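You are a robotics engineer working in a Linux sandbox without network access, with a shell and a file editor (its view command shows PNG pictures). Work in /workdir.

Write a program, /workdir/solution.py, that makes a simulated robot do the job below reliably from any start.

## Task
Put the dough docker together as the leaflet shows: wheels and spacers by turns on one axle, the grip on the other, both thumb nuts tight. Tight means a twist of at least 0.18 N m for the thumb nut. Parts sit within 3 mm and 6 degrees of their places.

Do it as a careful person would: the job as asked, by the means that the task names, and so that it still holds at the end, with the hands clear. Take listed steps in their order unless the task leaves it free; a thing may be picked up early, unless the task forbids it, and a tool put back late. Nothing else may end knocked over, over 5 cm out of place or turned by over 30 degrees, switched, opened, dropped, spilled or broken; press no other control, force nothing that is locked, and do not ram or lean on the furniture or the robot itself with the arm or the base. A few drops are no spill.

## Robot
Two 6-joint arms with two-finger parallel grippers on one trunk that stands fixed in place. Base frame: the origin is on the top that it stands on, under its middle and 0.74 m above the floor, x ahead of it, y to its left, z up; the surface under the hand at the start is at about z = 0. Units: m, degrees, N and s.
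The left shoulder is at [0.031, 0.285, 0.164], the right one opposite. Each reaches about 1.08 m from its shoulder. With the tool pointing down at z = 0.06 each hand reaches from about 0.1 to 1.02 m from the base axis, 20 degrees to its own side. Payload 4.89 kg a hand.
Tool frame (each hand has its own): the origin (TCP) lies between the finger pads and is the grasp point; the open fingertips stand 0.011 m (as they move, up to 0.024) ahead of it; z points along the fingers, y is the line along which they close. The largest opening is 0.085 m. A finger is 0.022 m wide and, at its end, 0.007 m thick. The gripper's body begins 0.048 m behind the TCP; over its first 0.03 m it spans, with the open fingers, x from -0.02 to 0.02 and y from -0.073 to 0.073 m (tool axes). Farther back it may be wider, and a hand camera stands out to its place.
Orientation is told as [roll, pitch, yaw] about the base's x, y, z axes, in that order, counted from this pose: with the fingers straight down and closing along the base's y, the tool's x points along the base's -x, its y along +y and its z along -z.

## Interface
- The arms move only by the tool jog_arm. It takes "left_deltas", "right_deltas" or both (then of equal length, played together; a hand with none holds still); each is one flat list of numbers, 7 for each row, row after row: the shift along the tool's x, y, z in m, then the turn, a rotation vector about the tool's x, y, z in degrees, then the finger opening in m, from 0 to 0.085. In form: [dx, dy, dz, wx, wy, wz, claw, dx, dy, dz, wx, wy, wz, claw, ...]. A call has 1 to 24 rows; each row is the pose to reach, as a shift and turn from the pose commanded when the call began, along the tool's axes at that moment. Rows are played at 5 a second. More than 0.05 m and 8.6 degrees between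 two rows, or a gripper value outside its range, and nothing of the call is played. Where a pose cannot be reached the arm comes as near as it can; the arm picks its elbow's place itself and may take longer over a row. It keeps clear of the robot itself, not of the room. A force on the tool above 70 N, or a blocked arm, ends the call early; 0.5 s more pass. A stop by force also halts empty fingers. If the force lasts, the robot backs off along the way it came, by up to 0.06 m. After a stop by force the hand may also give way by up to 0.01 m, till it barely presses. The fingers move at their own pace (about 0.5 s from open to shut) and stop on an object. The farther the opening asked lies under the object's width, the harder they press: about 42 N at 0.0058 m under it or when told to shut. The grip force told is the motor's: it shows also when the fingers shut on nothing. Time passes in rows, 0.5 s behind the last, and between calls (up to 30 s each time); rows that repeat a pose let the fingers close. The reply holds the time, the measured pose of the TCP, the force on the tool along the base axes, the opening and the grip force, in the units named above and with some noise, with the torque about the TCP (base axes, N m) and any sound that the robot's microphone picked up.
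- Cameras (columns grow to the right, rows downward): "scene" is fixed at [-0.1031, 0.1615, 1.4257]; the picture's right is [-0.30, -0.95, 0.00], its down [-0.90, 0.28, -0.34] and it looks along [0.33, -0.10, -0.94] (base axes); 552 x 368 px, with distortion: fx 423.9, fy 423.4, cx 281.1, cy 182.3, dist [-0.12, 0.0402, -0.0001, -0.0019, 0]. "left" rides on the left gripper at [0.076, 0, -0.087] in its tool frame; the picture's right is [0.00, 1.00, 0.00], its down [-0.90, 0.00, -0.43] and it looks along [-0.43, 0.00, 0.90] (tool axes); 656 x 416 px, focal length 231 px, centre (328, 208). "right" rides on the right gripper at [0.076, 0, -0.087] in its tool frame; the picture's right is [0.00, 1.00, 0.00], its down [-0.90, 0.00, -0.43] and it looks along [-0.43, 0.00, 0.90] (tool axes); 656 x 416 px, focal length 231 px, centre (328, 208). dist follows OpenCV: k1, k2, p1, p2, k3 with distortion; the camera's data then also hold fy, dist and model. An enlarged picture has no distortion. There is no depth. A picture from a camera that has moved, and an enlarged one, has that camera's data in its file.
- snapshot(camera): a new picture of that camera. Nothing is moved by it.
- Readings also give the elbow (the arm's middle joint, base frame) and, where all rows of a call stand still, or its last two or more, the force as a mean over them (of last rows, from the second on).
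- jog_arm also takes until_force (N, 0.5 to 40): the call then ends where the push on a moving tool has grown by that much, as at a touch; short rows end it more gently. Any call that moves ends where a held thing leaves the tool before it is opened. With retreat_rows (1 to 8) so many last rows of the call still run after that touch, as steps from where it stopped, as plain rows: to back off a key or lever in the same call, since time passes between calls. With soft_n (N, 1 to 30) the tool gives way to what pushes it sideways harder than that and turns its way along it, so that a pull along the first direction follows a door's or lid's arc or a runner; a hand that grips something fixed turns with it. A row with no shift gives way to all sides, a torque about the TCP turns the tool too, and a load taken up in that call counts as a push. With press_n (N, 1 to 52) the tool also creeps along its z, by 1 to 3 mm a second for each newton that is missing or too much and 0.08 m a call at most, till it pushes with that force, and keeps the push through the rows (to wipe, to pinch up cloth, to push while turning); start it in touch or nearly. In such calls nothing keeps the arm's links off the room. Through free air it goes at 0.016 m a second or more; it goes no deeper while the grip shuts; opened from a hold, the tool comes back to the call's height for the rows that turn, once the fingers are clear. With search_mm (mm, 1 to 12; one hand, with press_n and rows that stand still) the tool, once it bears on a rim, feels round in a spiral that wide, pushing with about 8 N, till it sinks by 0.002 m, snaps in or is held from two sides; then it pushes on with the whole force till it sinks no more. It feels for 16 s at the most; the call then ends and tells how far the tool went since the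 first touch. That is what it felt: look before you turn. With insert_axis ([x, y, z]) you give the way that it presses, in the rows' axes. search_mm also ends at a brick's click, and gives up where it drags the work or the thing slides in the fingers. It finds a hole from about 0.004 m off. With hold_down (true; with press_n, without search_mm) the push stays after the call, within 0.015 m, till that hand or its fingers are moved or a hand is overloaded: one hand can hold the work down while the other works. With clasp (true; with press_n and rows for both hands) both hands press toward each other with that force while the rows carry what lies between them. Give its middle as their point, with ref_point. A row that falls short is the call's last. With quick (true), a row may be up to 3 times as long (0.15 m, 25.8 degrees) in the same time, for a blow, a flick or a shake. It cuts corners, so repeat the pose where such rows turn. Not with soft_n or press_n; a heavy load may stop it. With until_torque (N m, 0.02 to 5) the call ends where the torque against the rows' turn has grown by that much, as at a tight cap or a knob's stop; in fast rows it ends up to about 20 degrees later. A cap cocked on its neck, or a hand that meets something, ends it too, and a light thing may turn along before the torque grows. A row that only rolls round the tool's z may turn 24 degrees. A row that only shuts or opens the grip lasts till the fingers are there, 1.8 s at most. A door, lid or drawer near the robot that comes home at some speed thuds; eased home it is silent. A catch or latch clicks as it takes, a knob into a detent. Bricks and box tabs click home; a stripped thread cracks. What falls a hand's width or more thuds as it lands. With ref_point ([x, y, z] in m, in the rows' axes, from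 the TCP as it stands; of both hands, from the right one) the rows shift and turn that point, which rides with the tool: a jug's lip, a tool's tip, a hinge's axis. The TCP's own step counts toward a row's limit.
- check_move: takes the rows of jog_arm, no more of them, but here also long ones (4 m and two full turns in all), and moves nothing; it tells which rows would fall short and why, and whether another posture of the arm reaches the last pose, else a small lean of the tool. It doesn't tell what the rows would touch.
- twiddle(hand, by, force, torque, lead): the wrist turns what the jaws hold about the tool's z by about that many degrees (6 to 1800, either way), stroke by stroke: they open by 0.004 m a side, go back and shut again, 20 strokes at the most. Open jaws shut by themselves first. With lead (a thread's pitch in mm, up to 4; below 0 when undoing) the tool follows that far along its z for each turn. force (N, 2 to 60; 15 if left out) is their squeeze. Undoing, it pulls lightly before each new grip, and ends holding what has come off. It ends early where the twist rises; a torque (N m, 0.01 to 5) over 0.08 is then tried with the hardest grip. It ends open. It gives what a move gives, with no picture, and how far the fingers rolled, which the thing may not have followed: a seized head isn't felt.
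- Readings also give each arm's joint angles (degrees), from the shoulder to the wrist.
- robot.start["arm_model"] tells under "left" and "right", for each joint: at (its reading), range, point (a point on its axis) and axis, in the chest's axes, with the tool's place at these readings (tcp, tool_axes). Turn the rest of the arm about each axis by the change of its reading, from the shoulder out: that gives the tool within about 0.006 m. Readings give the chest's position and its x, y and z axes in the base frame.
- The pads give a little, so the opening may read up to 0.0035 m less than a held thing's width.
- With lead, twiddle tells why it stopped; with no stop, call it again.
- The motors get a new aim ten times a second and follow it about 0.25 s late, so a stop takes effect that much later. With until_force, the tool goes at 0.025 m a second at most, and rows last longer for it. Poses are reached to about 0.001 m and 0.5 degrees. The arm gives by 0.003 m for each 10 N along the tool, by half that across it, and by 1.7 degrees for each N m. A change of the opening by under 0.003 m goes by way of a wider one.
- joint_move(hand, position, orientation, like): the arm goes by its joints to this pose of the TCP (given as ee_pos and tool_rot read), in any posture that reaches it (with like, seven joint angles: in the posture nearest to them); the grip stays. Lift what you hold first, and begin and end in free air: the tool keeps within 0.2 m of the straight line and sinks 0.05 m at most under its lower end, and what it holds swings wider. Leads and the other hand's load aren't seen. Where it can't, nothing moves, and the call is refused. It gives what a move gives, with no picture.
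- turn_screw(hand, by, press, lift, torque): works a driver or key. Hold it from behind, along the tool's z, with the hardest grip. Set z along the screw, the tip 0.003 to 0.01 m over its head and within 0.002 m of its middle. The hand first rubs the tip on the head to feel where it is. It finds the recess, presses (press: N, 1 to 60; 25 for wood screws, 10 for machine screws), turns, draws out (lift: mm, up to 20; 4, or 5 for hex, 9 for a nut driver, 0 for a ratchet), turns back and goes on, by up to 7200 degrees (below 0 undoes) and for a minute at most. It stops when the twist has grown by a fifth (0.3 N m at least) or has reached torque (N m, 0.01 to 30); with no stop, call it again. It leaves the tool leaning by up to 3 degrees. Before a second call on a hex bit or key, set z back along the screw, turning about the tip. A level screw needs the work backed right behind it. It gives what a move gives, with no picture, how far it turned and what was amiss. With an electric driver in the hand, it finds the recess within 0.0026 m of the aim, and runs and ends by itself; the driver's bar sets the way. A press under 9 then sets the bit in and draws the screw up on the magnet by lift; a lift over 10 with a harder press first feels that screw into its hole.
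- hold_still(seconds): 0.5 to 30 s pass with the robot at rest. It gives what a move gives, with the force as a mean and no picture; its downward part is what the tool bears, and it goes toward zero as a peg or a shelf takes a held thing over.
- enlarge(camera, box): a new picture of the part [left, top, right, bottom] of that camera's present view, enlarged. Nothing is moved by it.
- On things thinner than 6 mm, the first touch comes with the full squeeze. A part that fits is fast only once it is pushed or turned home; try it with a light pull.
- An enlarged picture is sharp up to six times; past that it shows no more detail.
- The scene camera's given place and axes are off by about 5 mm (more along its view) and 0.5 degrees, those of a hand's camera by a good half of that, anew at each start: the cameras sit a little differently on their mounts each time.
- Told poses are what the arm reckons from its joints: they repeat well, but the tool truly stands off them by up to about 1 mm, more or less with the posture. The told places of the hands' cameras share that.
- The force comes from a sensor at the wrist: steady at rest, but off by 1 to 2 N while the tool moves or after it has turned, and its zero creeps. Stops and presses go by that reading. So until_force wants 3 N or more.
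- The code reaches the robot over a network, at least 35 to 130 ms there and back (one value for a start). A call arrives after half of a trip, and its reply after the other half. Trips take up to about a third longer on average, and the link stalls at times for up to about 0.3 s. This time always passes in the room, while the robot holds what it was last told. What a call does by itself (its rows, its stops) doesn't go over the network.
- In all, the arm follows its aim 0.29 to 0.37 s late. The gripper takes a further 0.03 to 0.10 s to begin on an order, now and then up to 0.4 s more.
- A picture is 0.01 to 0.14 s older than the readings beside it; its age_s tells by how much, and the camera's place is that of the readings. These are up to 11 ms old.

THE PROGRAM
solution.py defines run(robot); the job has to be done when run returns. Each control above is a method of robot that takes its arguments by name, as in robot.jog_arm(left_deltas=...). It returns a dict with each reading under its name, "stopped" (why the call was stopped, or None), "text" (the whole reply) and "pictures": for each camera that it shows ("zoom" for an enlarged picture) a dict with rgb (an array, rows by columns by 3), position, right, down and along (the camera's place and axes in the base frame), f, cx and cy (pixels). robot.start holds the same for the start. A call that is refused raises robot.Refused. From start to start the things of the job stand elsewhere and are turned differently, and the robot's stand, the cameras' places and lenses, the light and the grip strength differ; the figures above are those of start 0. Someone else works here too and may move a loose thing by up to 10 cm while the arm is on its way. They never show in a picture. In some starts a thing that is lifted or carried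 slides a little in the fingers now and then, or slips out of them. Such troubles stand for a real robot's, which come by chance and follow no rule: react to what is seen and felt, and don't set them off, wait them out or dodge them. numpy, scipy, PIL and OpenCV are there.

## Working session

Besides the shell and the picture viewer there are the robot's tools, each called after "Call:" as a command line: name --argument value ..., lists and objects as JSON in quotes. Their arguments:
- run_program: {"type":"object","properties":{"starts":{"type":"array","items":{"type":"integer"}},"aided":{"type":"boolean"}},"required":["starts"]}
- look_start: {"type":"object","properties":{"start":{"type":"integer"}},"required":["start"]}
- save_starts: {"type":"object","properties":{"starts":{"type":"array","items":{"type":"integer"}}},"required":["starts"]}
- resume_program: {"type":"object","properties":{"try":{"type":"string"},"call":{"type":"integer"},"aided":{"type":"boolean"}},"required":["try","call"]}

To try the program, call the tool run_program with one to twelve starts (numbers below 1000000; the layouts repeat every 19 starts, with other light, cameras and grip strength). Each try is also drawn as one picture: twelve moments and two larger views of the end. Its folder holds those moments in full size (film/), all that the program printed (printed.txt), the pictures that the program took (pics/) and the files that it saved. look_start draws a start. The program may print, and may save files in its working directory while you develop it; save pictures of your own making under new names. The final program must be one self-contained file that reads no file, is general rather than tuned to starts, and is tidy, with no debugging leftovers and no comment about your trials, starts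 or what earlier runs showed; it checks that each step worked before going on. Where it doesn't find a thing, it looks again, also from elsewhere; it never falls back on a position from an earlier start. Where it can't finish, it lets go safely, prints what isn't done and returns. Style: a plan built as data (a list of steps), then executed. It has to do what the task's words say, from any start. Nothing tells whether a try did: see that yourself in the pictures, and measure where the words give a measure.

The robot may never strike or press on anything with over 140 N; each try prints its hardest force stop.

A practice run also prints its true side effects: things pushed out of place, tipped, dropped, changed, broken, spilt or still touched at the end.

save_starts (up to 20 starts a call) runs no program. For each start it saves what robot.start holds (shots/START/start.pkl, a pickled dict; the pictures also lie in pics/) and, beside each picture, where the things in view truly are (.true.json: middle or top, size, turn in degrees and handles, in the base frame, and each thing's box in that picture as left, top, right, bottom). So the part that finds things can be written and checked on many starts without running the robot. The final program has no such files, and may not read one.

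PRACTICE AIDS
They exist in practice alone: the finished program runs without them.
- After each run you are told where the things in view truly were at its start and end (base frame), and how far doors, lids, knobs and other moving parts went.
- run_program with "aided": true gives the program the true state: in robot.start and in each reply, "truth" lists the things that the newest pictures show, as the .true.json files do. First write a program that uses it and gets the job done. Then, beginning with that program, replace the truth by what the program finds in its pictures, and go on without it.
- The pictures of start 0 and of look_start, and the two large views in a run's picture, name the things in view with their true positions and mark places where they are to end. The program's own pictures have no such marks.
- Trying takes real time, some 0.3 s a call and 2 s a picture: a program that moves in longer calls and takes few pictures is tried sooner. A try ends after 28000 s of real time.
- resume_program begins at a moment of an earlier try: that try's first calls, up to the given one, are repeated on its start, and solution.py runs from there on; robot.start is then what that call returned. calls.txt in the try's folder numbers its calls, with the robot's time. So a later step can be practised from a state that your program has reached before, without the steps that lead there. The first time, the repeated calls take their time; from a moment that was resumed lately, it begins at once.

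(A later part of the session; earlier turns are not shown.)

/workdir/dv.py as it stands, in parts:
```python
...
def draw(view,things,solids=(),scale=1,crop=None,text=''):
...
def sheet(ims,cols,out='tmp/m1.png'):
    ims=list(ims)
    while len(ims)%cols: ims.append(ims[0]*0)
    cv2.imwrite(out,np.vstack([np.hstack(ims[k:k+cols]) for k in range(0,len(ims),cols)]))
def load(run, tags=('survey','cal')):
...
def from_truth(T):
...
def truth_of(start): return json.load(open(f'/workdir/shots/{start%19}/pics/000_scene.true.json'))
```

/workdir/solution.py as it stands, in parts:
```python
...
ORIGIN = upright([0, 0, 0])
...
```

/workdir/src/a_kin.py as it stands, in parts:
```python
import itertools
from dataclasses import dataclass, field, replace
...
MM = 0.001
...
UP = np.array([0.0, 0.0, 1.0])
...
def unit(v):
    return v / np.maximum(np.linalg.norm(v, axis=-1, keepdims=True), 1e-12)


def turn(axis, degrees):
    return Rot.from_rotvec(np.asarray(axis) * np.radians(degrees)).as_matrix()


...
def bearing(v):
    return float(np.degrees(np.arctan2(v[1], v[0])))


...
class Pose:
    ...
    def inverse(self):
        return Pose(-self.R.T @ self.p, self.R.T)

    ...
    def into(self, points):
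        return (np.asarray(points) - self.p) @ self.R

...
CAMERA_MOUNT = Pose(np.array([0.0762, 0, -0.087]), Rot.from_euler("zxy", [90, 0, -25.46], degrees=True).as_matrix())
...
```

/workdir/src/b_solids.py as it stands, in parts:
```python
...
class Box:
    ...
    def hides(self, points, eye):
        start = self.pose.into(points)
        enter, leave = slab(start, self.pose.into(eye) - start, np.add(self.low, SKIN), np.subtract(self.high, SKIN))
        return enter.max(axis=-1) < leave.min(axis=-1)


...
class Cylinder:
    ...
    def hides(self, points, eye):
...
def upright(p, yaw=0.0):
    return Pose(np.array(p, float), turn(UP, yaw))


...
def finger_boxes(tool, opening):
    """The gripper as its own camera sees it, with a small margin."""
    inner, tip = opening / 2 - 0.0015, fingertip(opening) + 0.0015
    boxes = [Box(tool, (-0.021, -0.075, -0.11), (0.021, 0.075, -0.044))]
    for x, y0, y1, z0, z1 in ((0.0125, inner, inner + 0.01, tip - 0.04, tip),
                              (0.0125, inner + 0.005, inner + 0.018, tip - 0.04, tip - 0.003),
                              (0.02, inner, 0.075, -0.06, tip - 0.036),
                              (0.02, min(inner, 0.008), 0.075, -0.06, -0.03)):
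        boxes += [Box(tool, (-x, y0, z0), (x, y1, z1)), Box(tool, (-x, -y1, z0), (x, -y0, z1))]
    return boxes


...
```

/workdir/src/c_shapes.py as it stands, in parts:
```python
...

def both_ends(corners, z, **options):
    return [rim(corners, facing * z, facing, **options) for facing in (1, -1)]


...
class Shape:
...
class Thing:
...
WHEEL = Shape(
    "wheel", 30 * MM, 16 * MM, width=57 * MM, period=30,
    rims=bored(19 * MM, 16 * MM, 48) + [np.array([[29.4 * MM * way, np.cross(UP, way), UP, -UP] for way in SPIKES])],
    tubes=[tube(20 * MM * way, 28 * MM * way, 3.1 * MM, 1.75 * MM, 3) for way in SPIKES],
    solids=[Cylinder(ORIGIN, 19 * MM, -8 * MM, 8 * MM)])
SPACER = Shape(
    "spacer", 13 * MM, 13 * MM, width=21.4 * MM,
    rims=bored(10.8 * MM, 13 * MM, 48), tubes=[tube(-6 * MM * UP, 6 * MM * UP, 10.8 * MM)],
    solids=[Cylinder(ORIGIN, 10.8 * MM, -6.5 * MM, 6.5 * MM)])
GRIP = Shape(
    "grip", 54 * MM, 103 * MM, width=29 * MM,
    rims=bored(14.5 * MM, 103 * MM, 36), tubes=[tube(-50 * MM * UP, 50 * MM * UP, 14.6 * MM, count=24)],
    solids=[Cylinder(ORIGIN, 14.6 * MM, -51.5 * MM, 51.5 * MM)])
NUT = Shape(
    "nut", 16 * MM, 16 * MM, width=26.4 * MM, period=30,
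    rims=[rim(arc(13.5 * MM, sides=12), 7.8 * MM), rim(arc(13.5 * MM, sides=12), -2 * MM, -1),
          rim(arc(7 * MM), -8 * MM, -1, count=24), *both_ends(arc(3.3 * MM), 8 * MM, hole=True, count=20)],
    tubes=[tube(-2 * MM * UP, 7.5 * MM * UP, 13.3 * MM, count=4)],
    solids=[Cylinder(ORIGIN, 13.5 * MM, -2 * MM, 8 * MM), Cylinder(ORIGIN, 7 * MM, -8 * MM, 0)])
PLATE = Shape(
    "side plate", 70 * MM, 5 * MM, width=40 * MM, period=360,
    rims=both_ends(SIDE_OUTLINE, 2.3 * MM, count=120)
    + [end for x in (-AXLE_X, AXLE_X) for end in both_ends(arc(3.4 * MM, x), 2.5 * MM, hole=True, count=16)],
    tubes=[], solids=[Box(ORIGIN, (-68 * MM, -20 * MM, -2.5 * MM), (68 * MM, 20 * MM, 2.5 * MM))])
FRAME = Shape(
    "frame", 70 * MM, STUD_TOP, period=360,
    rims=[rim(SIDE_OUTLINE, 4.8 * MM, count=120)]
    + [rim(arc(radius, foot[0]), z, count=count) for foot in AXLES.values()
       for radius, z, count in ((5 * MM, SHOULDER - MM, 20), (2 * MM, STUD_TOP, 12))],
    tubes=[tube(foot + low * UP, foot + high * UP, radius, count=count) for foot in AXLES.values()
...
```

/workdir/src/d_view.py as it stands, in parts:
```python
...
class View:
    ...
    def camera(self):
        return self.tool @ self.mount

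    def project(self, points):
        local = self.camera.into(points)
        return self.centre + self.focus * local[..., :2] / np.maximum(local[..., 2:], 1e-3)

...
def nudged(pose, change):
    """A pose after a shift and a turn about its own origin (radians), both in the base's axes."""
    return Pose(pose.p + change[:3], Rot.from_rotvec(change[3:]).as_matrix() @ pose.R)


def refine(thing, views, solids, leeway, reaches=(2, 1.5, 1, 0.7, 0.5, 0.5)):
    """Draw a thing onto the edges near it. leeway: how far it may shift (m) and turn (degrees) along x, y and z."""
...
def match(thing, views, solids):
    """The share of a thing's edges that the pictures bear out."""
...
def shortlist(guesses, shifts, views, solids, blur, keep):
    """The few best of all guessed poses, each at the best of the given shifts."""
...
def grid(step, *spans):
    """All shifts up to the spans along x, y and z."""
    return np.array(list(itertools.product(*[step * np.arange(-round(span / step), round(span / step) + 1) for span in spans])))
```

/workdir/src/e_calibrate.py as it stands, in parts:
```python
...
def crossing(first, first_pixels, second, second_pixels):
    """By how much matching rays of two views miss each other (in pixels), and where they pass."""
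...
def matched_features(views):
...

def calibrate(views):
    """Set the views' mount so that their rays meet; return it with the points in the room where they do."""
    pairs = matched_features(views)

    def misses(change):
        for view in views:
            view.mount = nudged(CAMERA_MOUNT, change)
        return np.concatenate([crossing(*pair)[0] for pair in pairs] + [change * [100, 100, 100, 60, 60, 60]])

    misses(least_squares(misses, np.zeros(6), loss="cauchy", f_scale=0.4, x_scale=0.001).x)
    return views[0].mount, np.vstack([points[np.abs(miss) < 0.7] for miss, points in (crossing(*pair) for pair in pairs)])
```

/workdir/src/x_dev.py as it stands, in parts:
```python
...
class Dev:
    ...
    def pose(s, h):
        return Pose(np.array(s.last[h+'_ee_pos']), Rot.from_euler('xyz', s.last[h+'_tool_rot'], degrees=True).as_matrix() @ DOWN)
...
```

```bash
cd /workdir; python - <<'E'
s=open('src/e_calibrate.py').read()
i=s.index('def calibrate')
s=s[:i]+'''def calibrate(views):
    """Set the views' mount: the open fingers give its place, and the rays that have to meet give its turn.

    Returns it with the points in the room where they do meet."""
    pairs = matched_features(views)

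    def mounted(mount):
        for view in views:
            view.mount = mount

    def misses(spin, mount):
        mounted(nudged(ORIGIN, np.r_[0, 0, 0, spin]) @ mount)
        return np.concatenate([crossing(*pair)[0] for pair in pairs] + [60 * spin])

    for span in (0.009, 0.001):
        at_hand = [copy.copy(view) for view in views]
        for view in at_hand:
            view.tool, view.screens = ORIGIN, []
        fingers = shortlist([Thing(OPEN_FINGERS, ORIGIN)], grid(MM, span, span, span), at_hand, [], 0.5 * MM, 1)[0]
        mount = refine(fingers, at_hand, [], (0.01, 0.01, 0.01, 0.01, 0.01, 0.01)).pose.inverse() @ views[0].mount
        misses(least_squares(misses, np.zeros(3), args=(mount,), loss="cauchy", f_scale=0.4, x_scale=0.001).x, mount)
    return views[0].mount, np.vstack([points[np.abs(miss) < 0.7] for miss, points in (crossing(*pair) for pair in pairs)])
'''
open('src/e_calibrate.py','w').write(s)
s=open('src/c_shapes.py').read()
s=s.replace('''def both_ends(''','''def straight(start, end, count):
    """Samples of a straight edge that faces the hand's camera."""
    return np.array([[place, unit(np.subtract(end, start)), -UP, -UP] for place in np.linspace(start, end, count)])


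def both_ends(''')
s+='''OPEN_FINGERS = Shape(
    "fingers", 60 * MM, 0, tubes=[], solids=[],
    rims=[straight(np.multiply(start, [MM, side * MM, MM]), np.multiply(end, [MM, side * MM, MM]), count) for side in (-1, 1)
          for start, end, count in (((5, 42.6, 10.44), (-6, 42.6, 10.44), 12), ((-10.7, 42.6, 5), (-10.7, 42.6, -25), 16),
                                    ((9.7, 44, 9.0), (9.7, 49, 9.0), 12))])
'''
open('src/c_shapes.py','w').write(s)
s=open('src/a_kin.py').read()
s=s.replace("import itertools","import copy\nimport itertools")
open('src/a_kin.py','w').write(s)
E
cat > t1.py <<'E'
from dv import *
for r in ['runs/010_start19','runs/010_start20','runs/010_start24','runs/010_start26','runs/004_start0']:
    t=time.time(); S,c=load(r)
    for h,(m,pts) in c.items(): print(r,h,(m.p-CAMERA_MOUNT.p)*1000,Rot.from_matrix(m.R@CAMERA_MOUNT.R.T).as_rotvec(degrees=True),len(pts),'table z',np.median(pts[abs(pts[:,2])<.004,2])*1000,(abs(pts[:,2])<.004).sum(),'board',np.median(pts[abs(pts[:,2]-.012)<.004,2])*1000,round(time.time()-t,1))
T=from_truth(truth_of(0)['things'])
ims=[]
for idx,sh,near in [((13,14,15),WHEEL,(.346,.178)),((16,17,18,19,21),FRAME,(.25,0)),((22,),PLATE,(.44,-.16)),((23,26),NUT,(.389,-.145)),((24,25),SPACER,(.3,-.148)),((27,28),GRIP,(.3,-.35))]:
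    g=min([t for t in T if t.shape is sh],key=lambda t:np.linalg.norm(t.pose.p[:2]-near))
    V=[S[i]['view'] for i in idx]; p0=g.pose.p
    G=[Thing(sh,upright(p0,y)) for y in range(0,30,5)] if sh.period==30 else [g] if sh is not GRIP else [Thing(sh,Pose(p0,turn(UP,y)@turn([0,1,0],90))) for y in range(0,180,4)]
    t=time.time()
    c=shortlist(G,grid(.0015,.009,.009,.009),V,[],.0008,2)
    c=[refine(x,V,[],(.01,.01,.01,10,10,10)) for x in c]
    for x in c: print(sh.name,(x.pose.p-p0)*1000,x.axis,round(bearing(x.pose.R[:,0]),1),round(match(x,V,[]),2),round(time.time()-t,2))
    ims+=[draw(v,c[:1]) for v in V]
sheet(ims,3)
E
python t1.py
```

```text
runs/010_start19 left [ 4.55 -0.05 -3.6 ] [ 0.37 -0.7   0.23] 160 table z -1.2341111066203059 11 board 12.541629923004393 5.3
runs/010_start19 right [-4.83 -0.13  6.24] [-0.2   0.82  0.05] 132 table z 2.1562379722284977 6 board 12.17498174638032 5.3
runs/010_start20 left [ 0.17  4.36 -2.96] [ 0.49 -0.8   0.2 ] 372 table z 0.7679937118075242 5 board 13.851100407593492 5.5
runs/010_start20 right [ 4.07  1.34 -1.9 ] [ 0.37 -0.06  0.12] 246 table z 1.1664753671817019 16 board 13.369334078410677 5.5
runs/010_start24 left [-12.01   1.37  10.07] [ 0.28  1.42 -0.98] 135 table z 0.35172457388252254 8 board 12.53779827324153 4.1
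runs/010_start24 right [-1.88  0.38 -0.27] [ 0.08  0.04 -0.08] 255 table z 0.6776362996196994 29 board 13.068157849313838 4.1
runs/010_start26 left [ 4.81 -3.17 -1.77] [-0.5  -1.14  0.02] 310 table z 0.7578647236646252 7 board 12.933609975269045 5.0
runs/010_start26 right [ 2.25  1.7  -0.93] [ 0.19 -0.14  0.35] 247 table z 1.2747440329397008 14 board 12.407225767254698 5.0
runs/004_start0 left [ 0.06  0.96 -2.15] [-0.04  0.08  0.04] 2038 table z 0.576468933728258 119 board 11.146869142730054 8.5
wheel [-0.05 -0.16  0.19] [-0.02  0.01  1.  ] 5.2 0.68 0.46
wheel [-0.13 -0.12  0.21] [-0.    0.01  1.  ] 5.8 0.66 0.47
frame [-0.14 -0.18  0.1 ] [0. 0. 1.] -100.5 0.72 0.31
side plate [ 2.99 -0.69 -1.58] [-0.13  0.01  0.99] -90.2 0.54 0.06
nut [ 2.   -0.62  5.59] [-0.13  0.18  0.98] 12.5 0.67 0.27
nut [ 1.98 -0.59  5.43] [-0.13  0.18  0.98] 13.1 0.65 0.28
spacer [1.68 0.4  1.6 ] [ 0.1  -0.01  0.99] 77.4 0.73 0.15
grip [1.23 0.17 5.86] [ 0.03  1.   -0.03] -158.7 0.44 0.72
grip [ 2.6  -0.    5.11] [-0.02  1.    0.02] 166.3 0.4 0.73
```

View /workdir/tmp/m1.png

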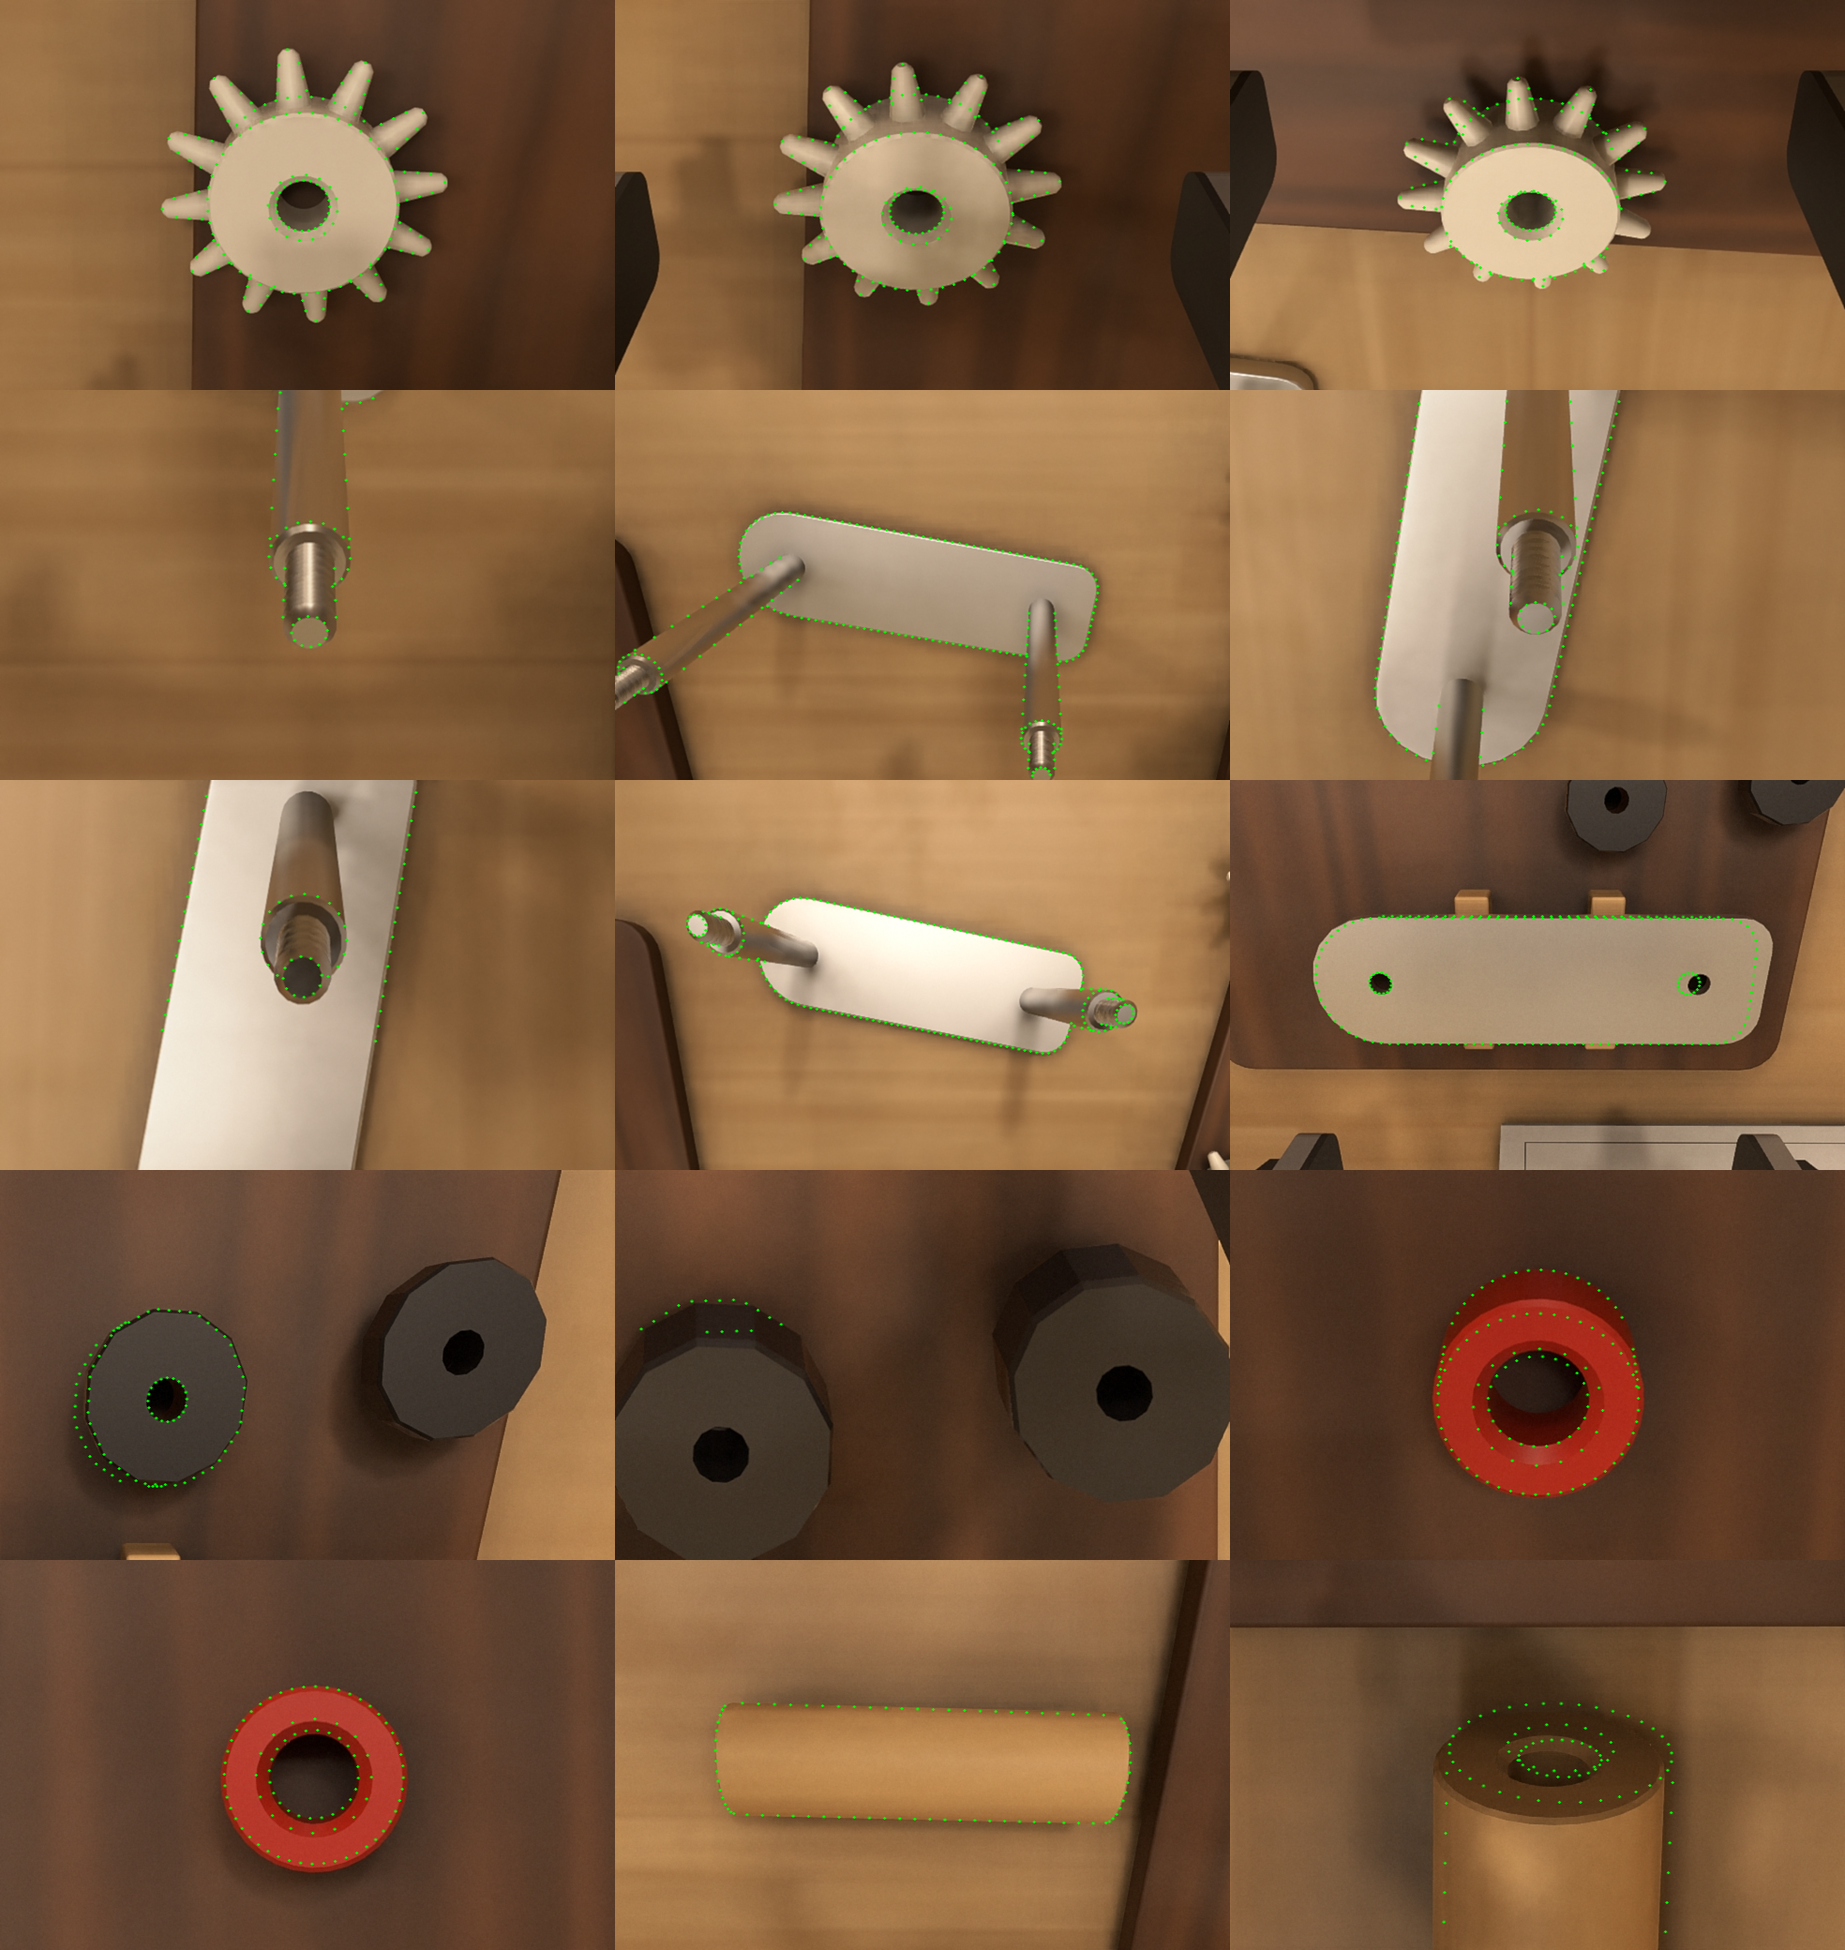

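```bash
cd /workdir; python - <<'E'
s=open('src/e_calibrate.py').read()
i=s.index('def calibrate')
s=s[:i]+'''def calibrate(views):
    """Set the views' mount so that their rays meet and the open fingers lie where they belong.

    Returns the mount, with the points in the room where the rays meet."""
    pairs = matched_features(views)

    def misses(change, mount, freedom):
        for view in views:
            view.mount = nudged(ORIGIN, change * freedom) @ mount
        return np.concatenate([crossing(*pair)[0] for pair in pairs] + [0.3 * change])

    def adjust(mount, shift):
        given = (mount, np.repeat([shift, 0.005], 3))
        misses(least_squares(misses, np.zeros(6), args=given, loss="cauchy", f_scale=0.4).x, *given)

    adjust(CAMERA_MOUNT, 0.003)
    at_hand = [copy.copy(view) for view in views]
    for view in at_hand:
        view.tool, view.screens = ORIGIN, []
    fingers = refine(Thing(OPEN_FINGERS, ORIGIN), at_hand, [], (0.005, 0.005, 0.005, 0.01, 0.01, 0.01))
    adjust(fingers.pose.inverse() @ views[0].mount, 0.0)
    return views[0].mount, np.vstack([points[np.abs(miss) < 0.7] for miss, points in (crossing(*pair) for pair in pairs)])
'''
open('src/e_calibrate.py','w').write(s)
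E
cat > t1.py <<'E'
from dv import *
for r in ['runs/010_start19','runs/010_start20','runs/010_start24','runs/010_start26','runs/004_start0']:
    t=time.time(); S,c=load(r)
    for h,(m,pts) in c.items(): print(r,h,(m.p-CAMERA_MOUNT.p)*1000,Rot.from_matrix(m.R@CAMERA_MOUNT.R.T).as_rotvec(degrees=True),len(pts),'table z',np.median(pts[abs(pts[:,2])<.004,2])*1000,(abs(pts[:,2])<.004).sum(),'board',np.median(pts[abs(pts[:,2]-.012)<.004,2])*1000,round(time.time()-t,1))
v=S[26]['view']; P=np.array([[.389,-.145,.028]]); print(v.tool.into(P),v.project(P),[b.hides(P,v.camera.p) for b in v.screens],v.tool.into(v.camera.p))
E
python t1.py
```

```text
runs/010_start19 left [-0.33 -2.69  0.55] [-0.13 -0.05  0.24] 284 table z 0.4777070976703657 23 board 12.153064974416344 6.6
runs/010_start19 right [ 3.04 -0.2  -1.56] [-0.22 -0.18  0.03] 217 table z 0.20987195490485 17 board 12.182428950582025 6.6
runs/010_start20 left [-3.28  1.57  0.14] [ 0.02 -0.25 -0.02] 452 table z 1.2182701485718983 18 board 12.610685592168824 4.3
runs/010_start20 right [ 4.06  1.39 -1.93] [ 0.37 -0.06  0.12] 247 table z 1.21994547534085 16 board 13.352794867187184 4.3
runs/010_start24 left [-1.16  1.54 -0.12] [-0.03 -0.07  0.18] 338 table z 0.6765083514729542 26 board 12.82647155653721 4.4
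runs/010_start24 right [-1.89  0.35 -0.28] [ 0.07  0.04 -0.08] 252 table z 0.6816882119813905 29 board 13.008375884013546 4.4
runs/010_start26 left [ 0.29 -0.69  1.72] [-0.11 -0.46  0.03] 401 table z 0.9829982685354288 15 board 11.839917484413403 4.4
runs/010_start26 right [ 2.27  1.68 -0.94] [ 0.19 -0.14  0.36] 248 table z 1.255771959630364 14 board 12.388571464851255 4.4
runs/004_start0 left [ 0.05  0.97 -2.14] [-0.05  0.08  0.05] 2039 table z 0.54971310819113 117 board 11.162443511524817 6.6
[[-0.07  0.    0.01]] [[109.23 261.78]] [array([ True]), array([False]), array([False]), array([False]), array([False]), array([False]), array([False]), array([False]), array([False])] [ 0.08 -0.   -0.09]
```

```bash
cd /workdir; sed -i 's/(0.021, 0.075, -0.044))\]/(0.021, 0.075, -0.051))]/' src/b_solids.py; python - <<'E'
import json,numpy as np
names=set()
for n in range(19):
    T=json.load(open(f'/workdir/shots/{n}/pics/000_scene.true.json'))['things']
    names|={t['name'] for t in T}
    B=[t for t in T if t['name']=='drying board' and t['size'][2]>.02]; P=[t for t in T if t['name']=='side plate']; G=[t for t in T if 'grip' in t['name']]
    L=[t for t in T if 'leaflet' in t['name']]
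    if B and P and G:
        b=B[0]; a=np.radians(b['yaw']); R=np.array([[np.cos(a),np.sin(a)],[-np.sin(a),np.cos(a)]])
        f=lambda t:np.round(R@(np.array(t['centre'])-b['centre'])[:2]*1000)
        print(n,len(T),'board',b['centre'][:2],b['yaw'],'plate',f(P[0]),P[0]['yaw']-b['yaw'],P[0]['tilt'],'grip',f(G[0]),G[0]['centre'][2],G[0]['tilt'],'leaf',L[0]['centre'][:2],L[0]['yaw'])
    else: print(n,len(T),len(B),len(P),len(G))
print(names)
E
cat exp3.py | head -70
```

```text
0 16 board [0.355, -0.18] -90.0 plate [-15.  85.] 0.0 0 grip [168. -29.] 0.014 90 leaf [0.605, 0.03] -90.0
1 16 board [0.306, -0.165] -88.0 plate [-15.  86.] 0.0 0 grip [88. 95.] 0.064 0 leaf [0.554, 0.039] -88.0
2 16 board [0.309, -0.147] -91.0 plate [-14.  85.] 0.0 0 grip [88. 86.] 0.064 0 leaf [0.557, 0.106] -92.0
3 15 board [0.336, -0.226] -88.0 plate [-14.  85.] 0.0 0 grip [ 86. 101.] 0.064 0 leaf [0.608, -0.019] -89.0
4 16 board [0.356, -0.168] -89.0 plate [-15.  85.] 0.0 0 grip [55.  0.] 0.064 0 leaf [0.607, 0.023] -88.0
5 14 board [0.248, -0.188] -92.0 plate [-15.  85.] 0.0 0 grip [ 69. -47.] 0.064 0 leaf [0.497, 0.021] -90.0
6 15 board [0.355, -0.18] -90.0 plate [-15.  85.] 0.0 0 grip [ 68. -44.] 0.064 0 leaf [0.605, 0.03] -90.0
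7 16 board [0.298, -0.198] -87.0 plate [-15.  85.] 0.0 0 grip [176.  27.] 0.014 90 leaf [0.555, 0.03] -90.0
8 14 board [0.361, -0.217] -91.0 plate [-14.  85.] 0.0 0 grip [55. -0.] 0.064 0 leaf [0.606, -0.016] -90.0
9 15 board [0.35, -0.131] -86.0 plate [-15.  85.] 0.0 0 grip [ 47. -23.] 0.064 0 leaf [0.606, 0.084] -88.0
10 16 board [0.346, -0.091] -90.0 plate [-15.  86.] 0.0 0 grip [81. 11.] 0.064 0 leaf [0.605, 0.13] -90.0
11 16 board [0.361, -0.166] -87.0 plate [-15.  85.] 0.0 0 grip [ 50. -47.] 0.064 0 leaf [0.605, 0.027] -89.0
12 15 board [0.355, -0.23] -90.0 plate [-15.  85.] 0.0 0 grip [ 62. -55.] 0.064 0 leaf [0.605, -0.02] -90.0
13 15 board [0.36, -0.245] -89.0 plate [-15.  84.] 0.0 0 grip [ 89. -39.] 0.064 0 leaf [0.602, -0.048] -90.0
14 16 board [0.305, -0.18] -90.0 plate [-15.  85.] 0.0 0 grip [ 77. -10.] 0.064 0 leaf [0.557, 0.044] -92.0
15 16 board [0.3, -0.145] -95.0 plate [-15.  85.] 0.0 0 grip [80. -2.] 0.064 0 leaf [0.552, 0.095] -89.0
16 16 board [0.338, -0.069] -97.0 plate [-14.  85.] 0.0 0 grip [161. 115.] 0.014 90 leaf [0.606, 0.122] -89.0
17 16 board [0.336, -0.1] -92.0 plate [-15.  86.] 0.0 0 grip [42. 28.] 0.064 0 leaf [0.6, 0.151] -89.0
18 16 board [0.355, -0.08] -90.0 plate [-15.  85.] 0.0 0 grip [95. 39.] 0.064 0 leaf [0.607, 0.13] -92.0
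{'drying board', 'docker frame', 'spiked wheel', 'thumb nut', 'rack foot', 'side plate', 'dough docker leaflet', 'spacer', 'wooden grip'}
def tip(o): return 0.024 - 0.05715*(1-np.sqrt(1-(o/2/0.05715-0.1)**2))
def run(robot):
    b = Dev(robot)
    V = lambda *a: np.array(a, float)
    def truth(name, T=None):
        T = T or robot.snapshot(camera='scene')['truth']
        return [t for t in T if t['name'] == name]
    T0 = robot.start['truth']
    print(type(T0))
    PARK = {h: Pose(V(.42, .42*SIDE[h], .33), tool_down(0)) for h in HANDS}
    def settle(h, P):
        for _ in range(2):
            b.line(h, P, hold=2)
        print('   settle', np.round((b.pose(h).p-P.p)*1000,2), round(b.pose(h).gap(P)[1],2))
    def axles():
        f = truth('docker frame')[0]; print('   frame', f['centre'], f['yaw'], f['tilt'])
        c = at_height(f['centre'], 0); return c - .048*heading(f['yaw']), c + .048*heading(f['yaw']), f['yaw']
    def pick(h, t, yaw, width, tipz, op):
        c = V(*t['centre']); R = tool_down(yaw); z = tipz + tip(width)
        b.go(h, Pose(at_height(c, .24), R), op)
        b.line(h, Pose(at_height(c, z+.03), R)); settle(h, Pose(at_height(c, z), R))
        b.grip(h, 0); b.say(h, 'gripped '+t['name'])
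        b.line(h, Pose(at_height(c, .27 if 'grip' in t['name'] else .2), R)); b.say(h, 'lifted')
        b.shoot(h, 'held '+t['name'], b.pose(h).out([0,0,.015]), 1.8 if 'plate' in t['name'] else 3)
        return z - t['foot_top_z'][0]
    def put(h, A, yaw, drop, zend, op):
        R = tool_down(yaw)
        b.go(h, Pose(at_height(A, b.pose(h).p[2]), R))
        settle(h, Pose(at_height(A, .13+drop), R)); b.say(h, 'over')
        b.line(h, Pose(at_height(A, max(zend+drop-.003, .082)), R), step=.004, until_force=4); b.say(h, 'down')
        print('   bottom at', round(b.pose(h).p[2]-drop,4), 'want', zend)
        b.grip(h, op); b.say(h, 'released')
        b.line(h, Pose(at_height(A, .22), R))

    h = 'right'; T0 = robot.snapshot(camera='scene')['truth']
    t = truth('thumb nut', T0)[1]; b.claw['left'] = .085
    d = pick(h, t, wrap(t['yaw']+15,30), .026, t['foot_top_z'][0]+.005, .045); A, B, fy = axles()
    R = tool_down(170); A = B + V(-.0005,.0005,0)
    b.go(h, Pose(at_height(A, b.pose(h).p[2]), R))
    settle(h, Pose(at_height(A, .129+d), R)); b.say(h, 'over')
    b.line(h, Pose(at_height(A, .113+d), R), step=.002, until_force=3); b.say(h, 'down'); print('bottom', b.pose(h).p[2]-d)
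    def jog(tag, rows, **kw):
        b.last = l = robot.jog_arm(right_deltas=[float(x) for r in rows for x in (0,0,r[0],0,0,r[1],r[2])], **kw)
        print(tag, 't', l['clock'], 'xy', np.round((b.pose(h).p-A)[:2]*1000,1), 'bottom', round((b.pose(h).p[2]-d)*1000,1), l[h+'_tool_rot'], l[h+'_ft_force'], l[h+'_ft_torque'], l[h+'_opening'], (l['stopped'] or '')[15:190])
        return l['stopped']
    def tr(): print([ (x['centre'], x['yaw'], x['tilt']) for x in robot.snapshot(camera='scene')['truth'] if x['name'] in ('thumb nut', 'docker frame')][::2])
    for k in range(9):
        y0 = bearing(-b.pose(h).R[:,0])
        st = jog('fwd', [(.003,0,0)]+[(.003+.001*a/360,a,0) for a in np.linspace(0,300,14)[1:]], until_torque=0.1); tr()
        back = (y0 - bearing(-b.pose(h).R[:,0])) % 360
        if st: break
        jog('back', [(-.003,0,0),(-.003,0,.036)]+[(-.003,-a,.036) for a in np.linspace(0,back,14)[1:]]+[(-.003,-back,.036),(-.003,-back,0)])
    jog('undo', [(0,-a,0) for a in (10,20,30,40)])
    jog('press', [(.003,0,0),(.006,0,0),(.008,0,0),(.008,0,0)])
    for k in range(12):
        jog('step', [(0,3,0),(0,6,0),(0,6,0)])
        if abs(b.last[h+'_ft_torque'][2]) > .33: break
    tr()
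    for k in range(8):
        jog('unstep', [(0,-2,0),(0,-2,0)])
    tr()
    b.save()
```

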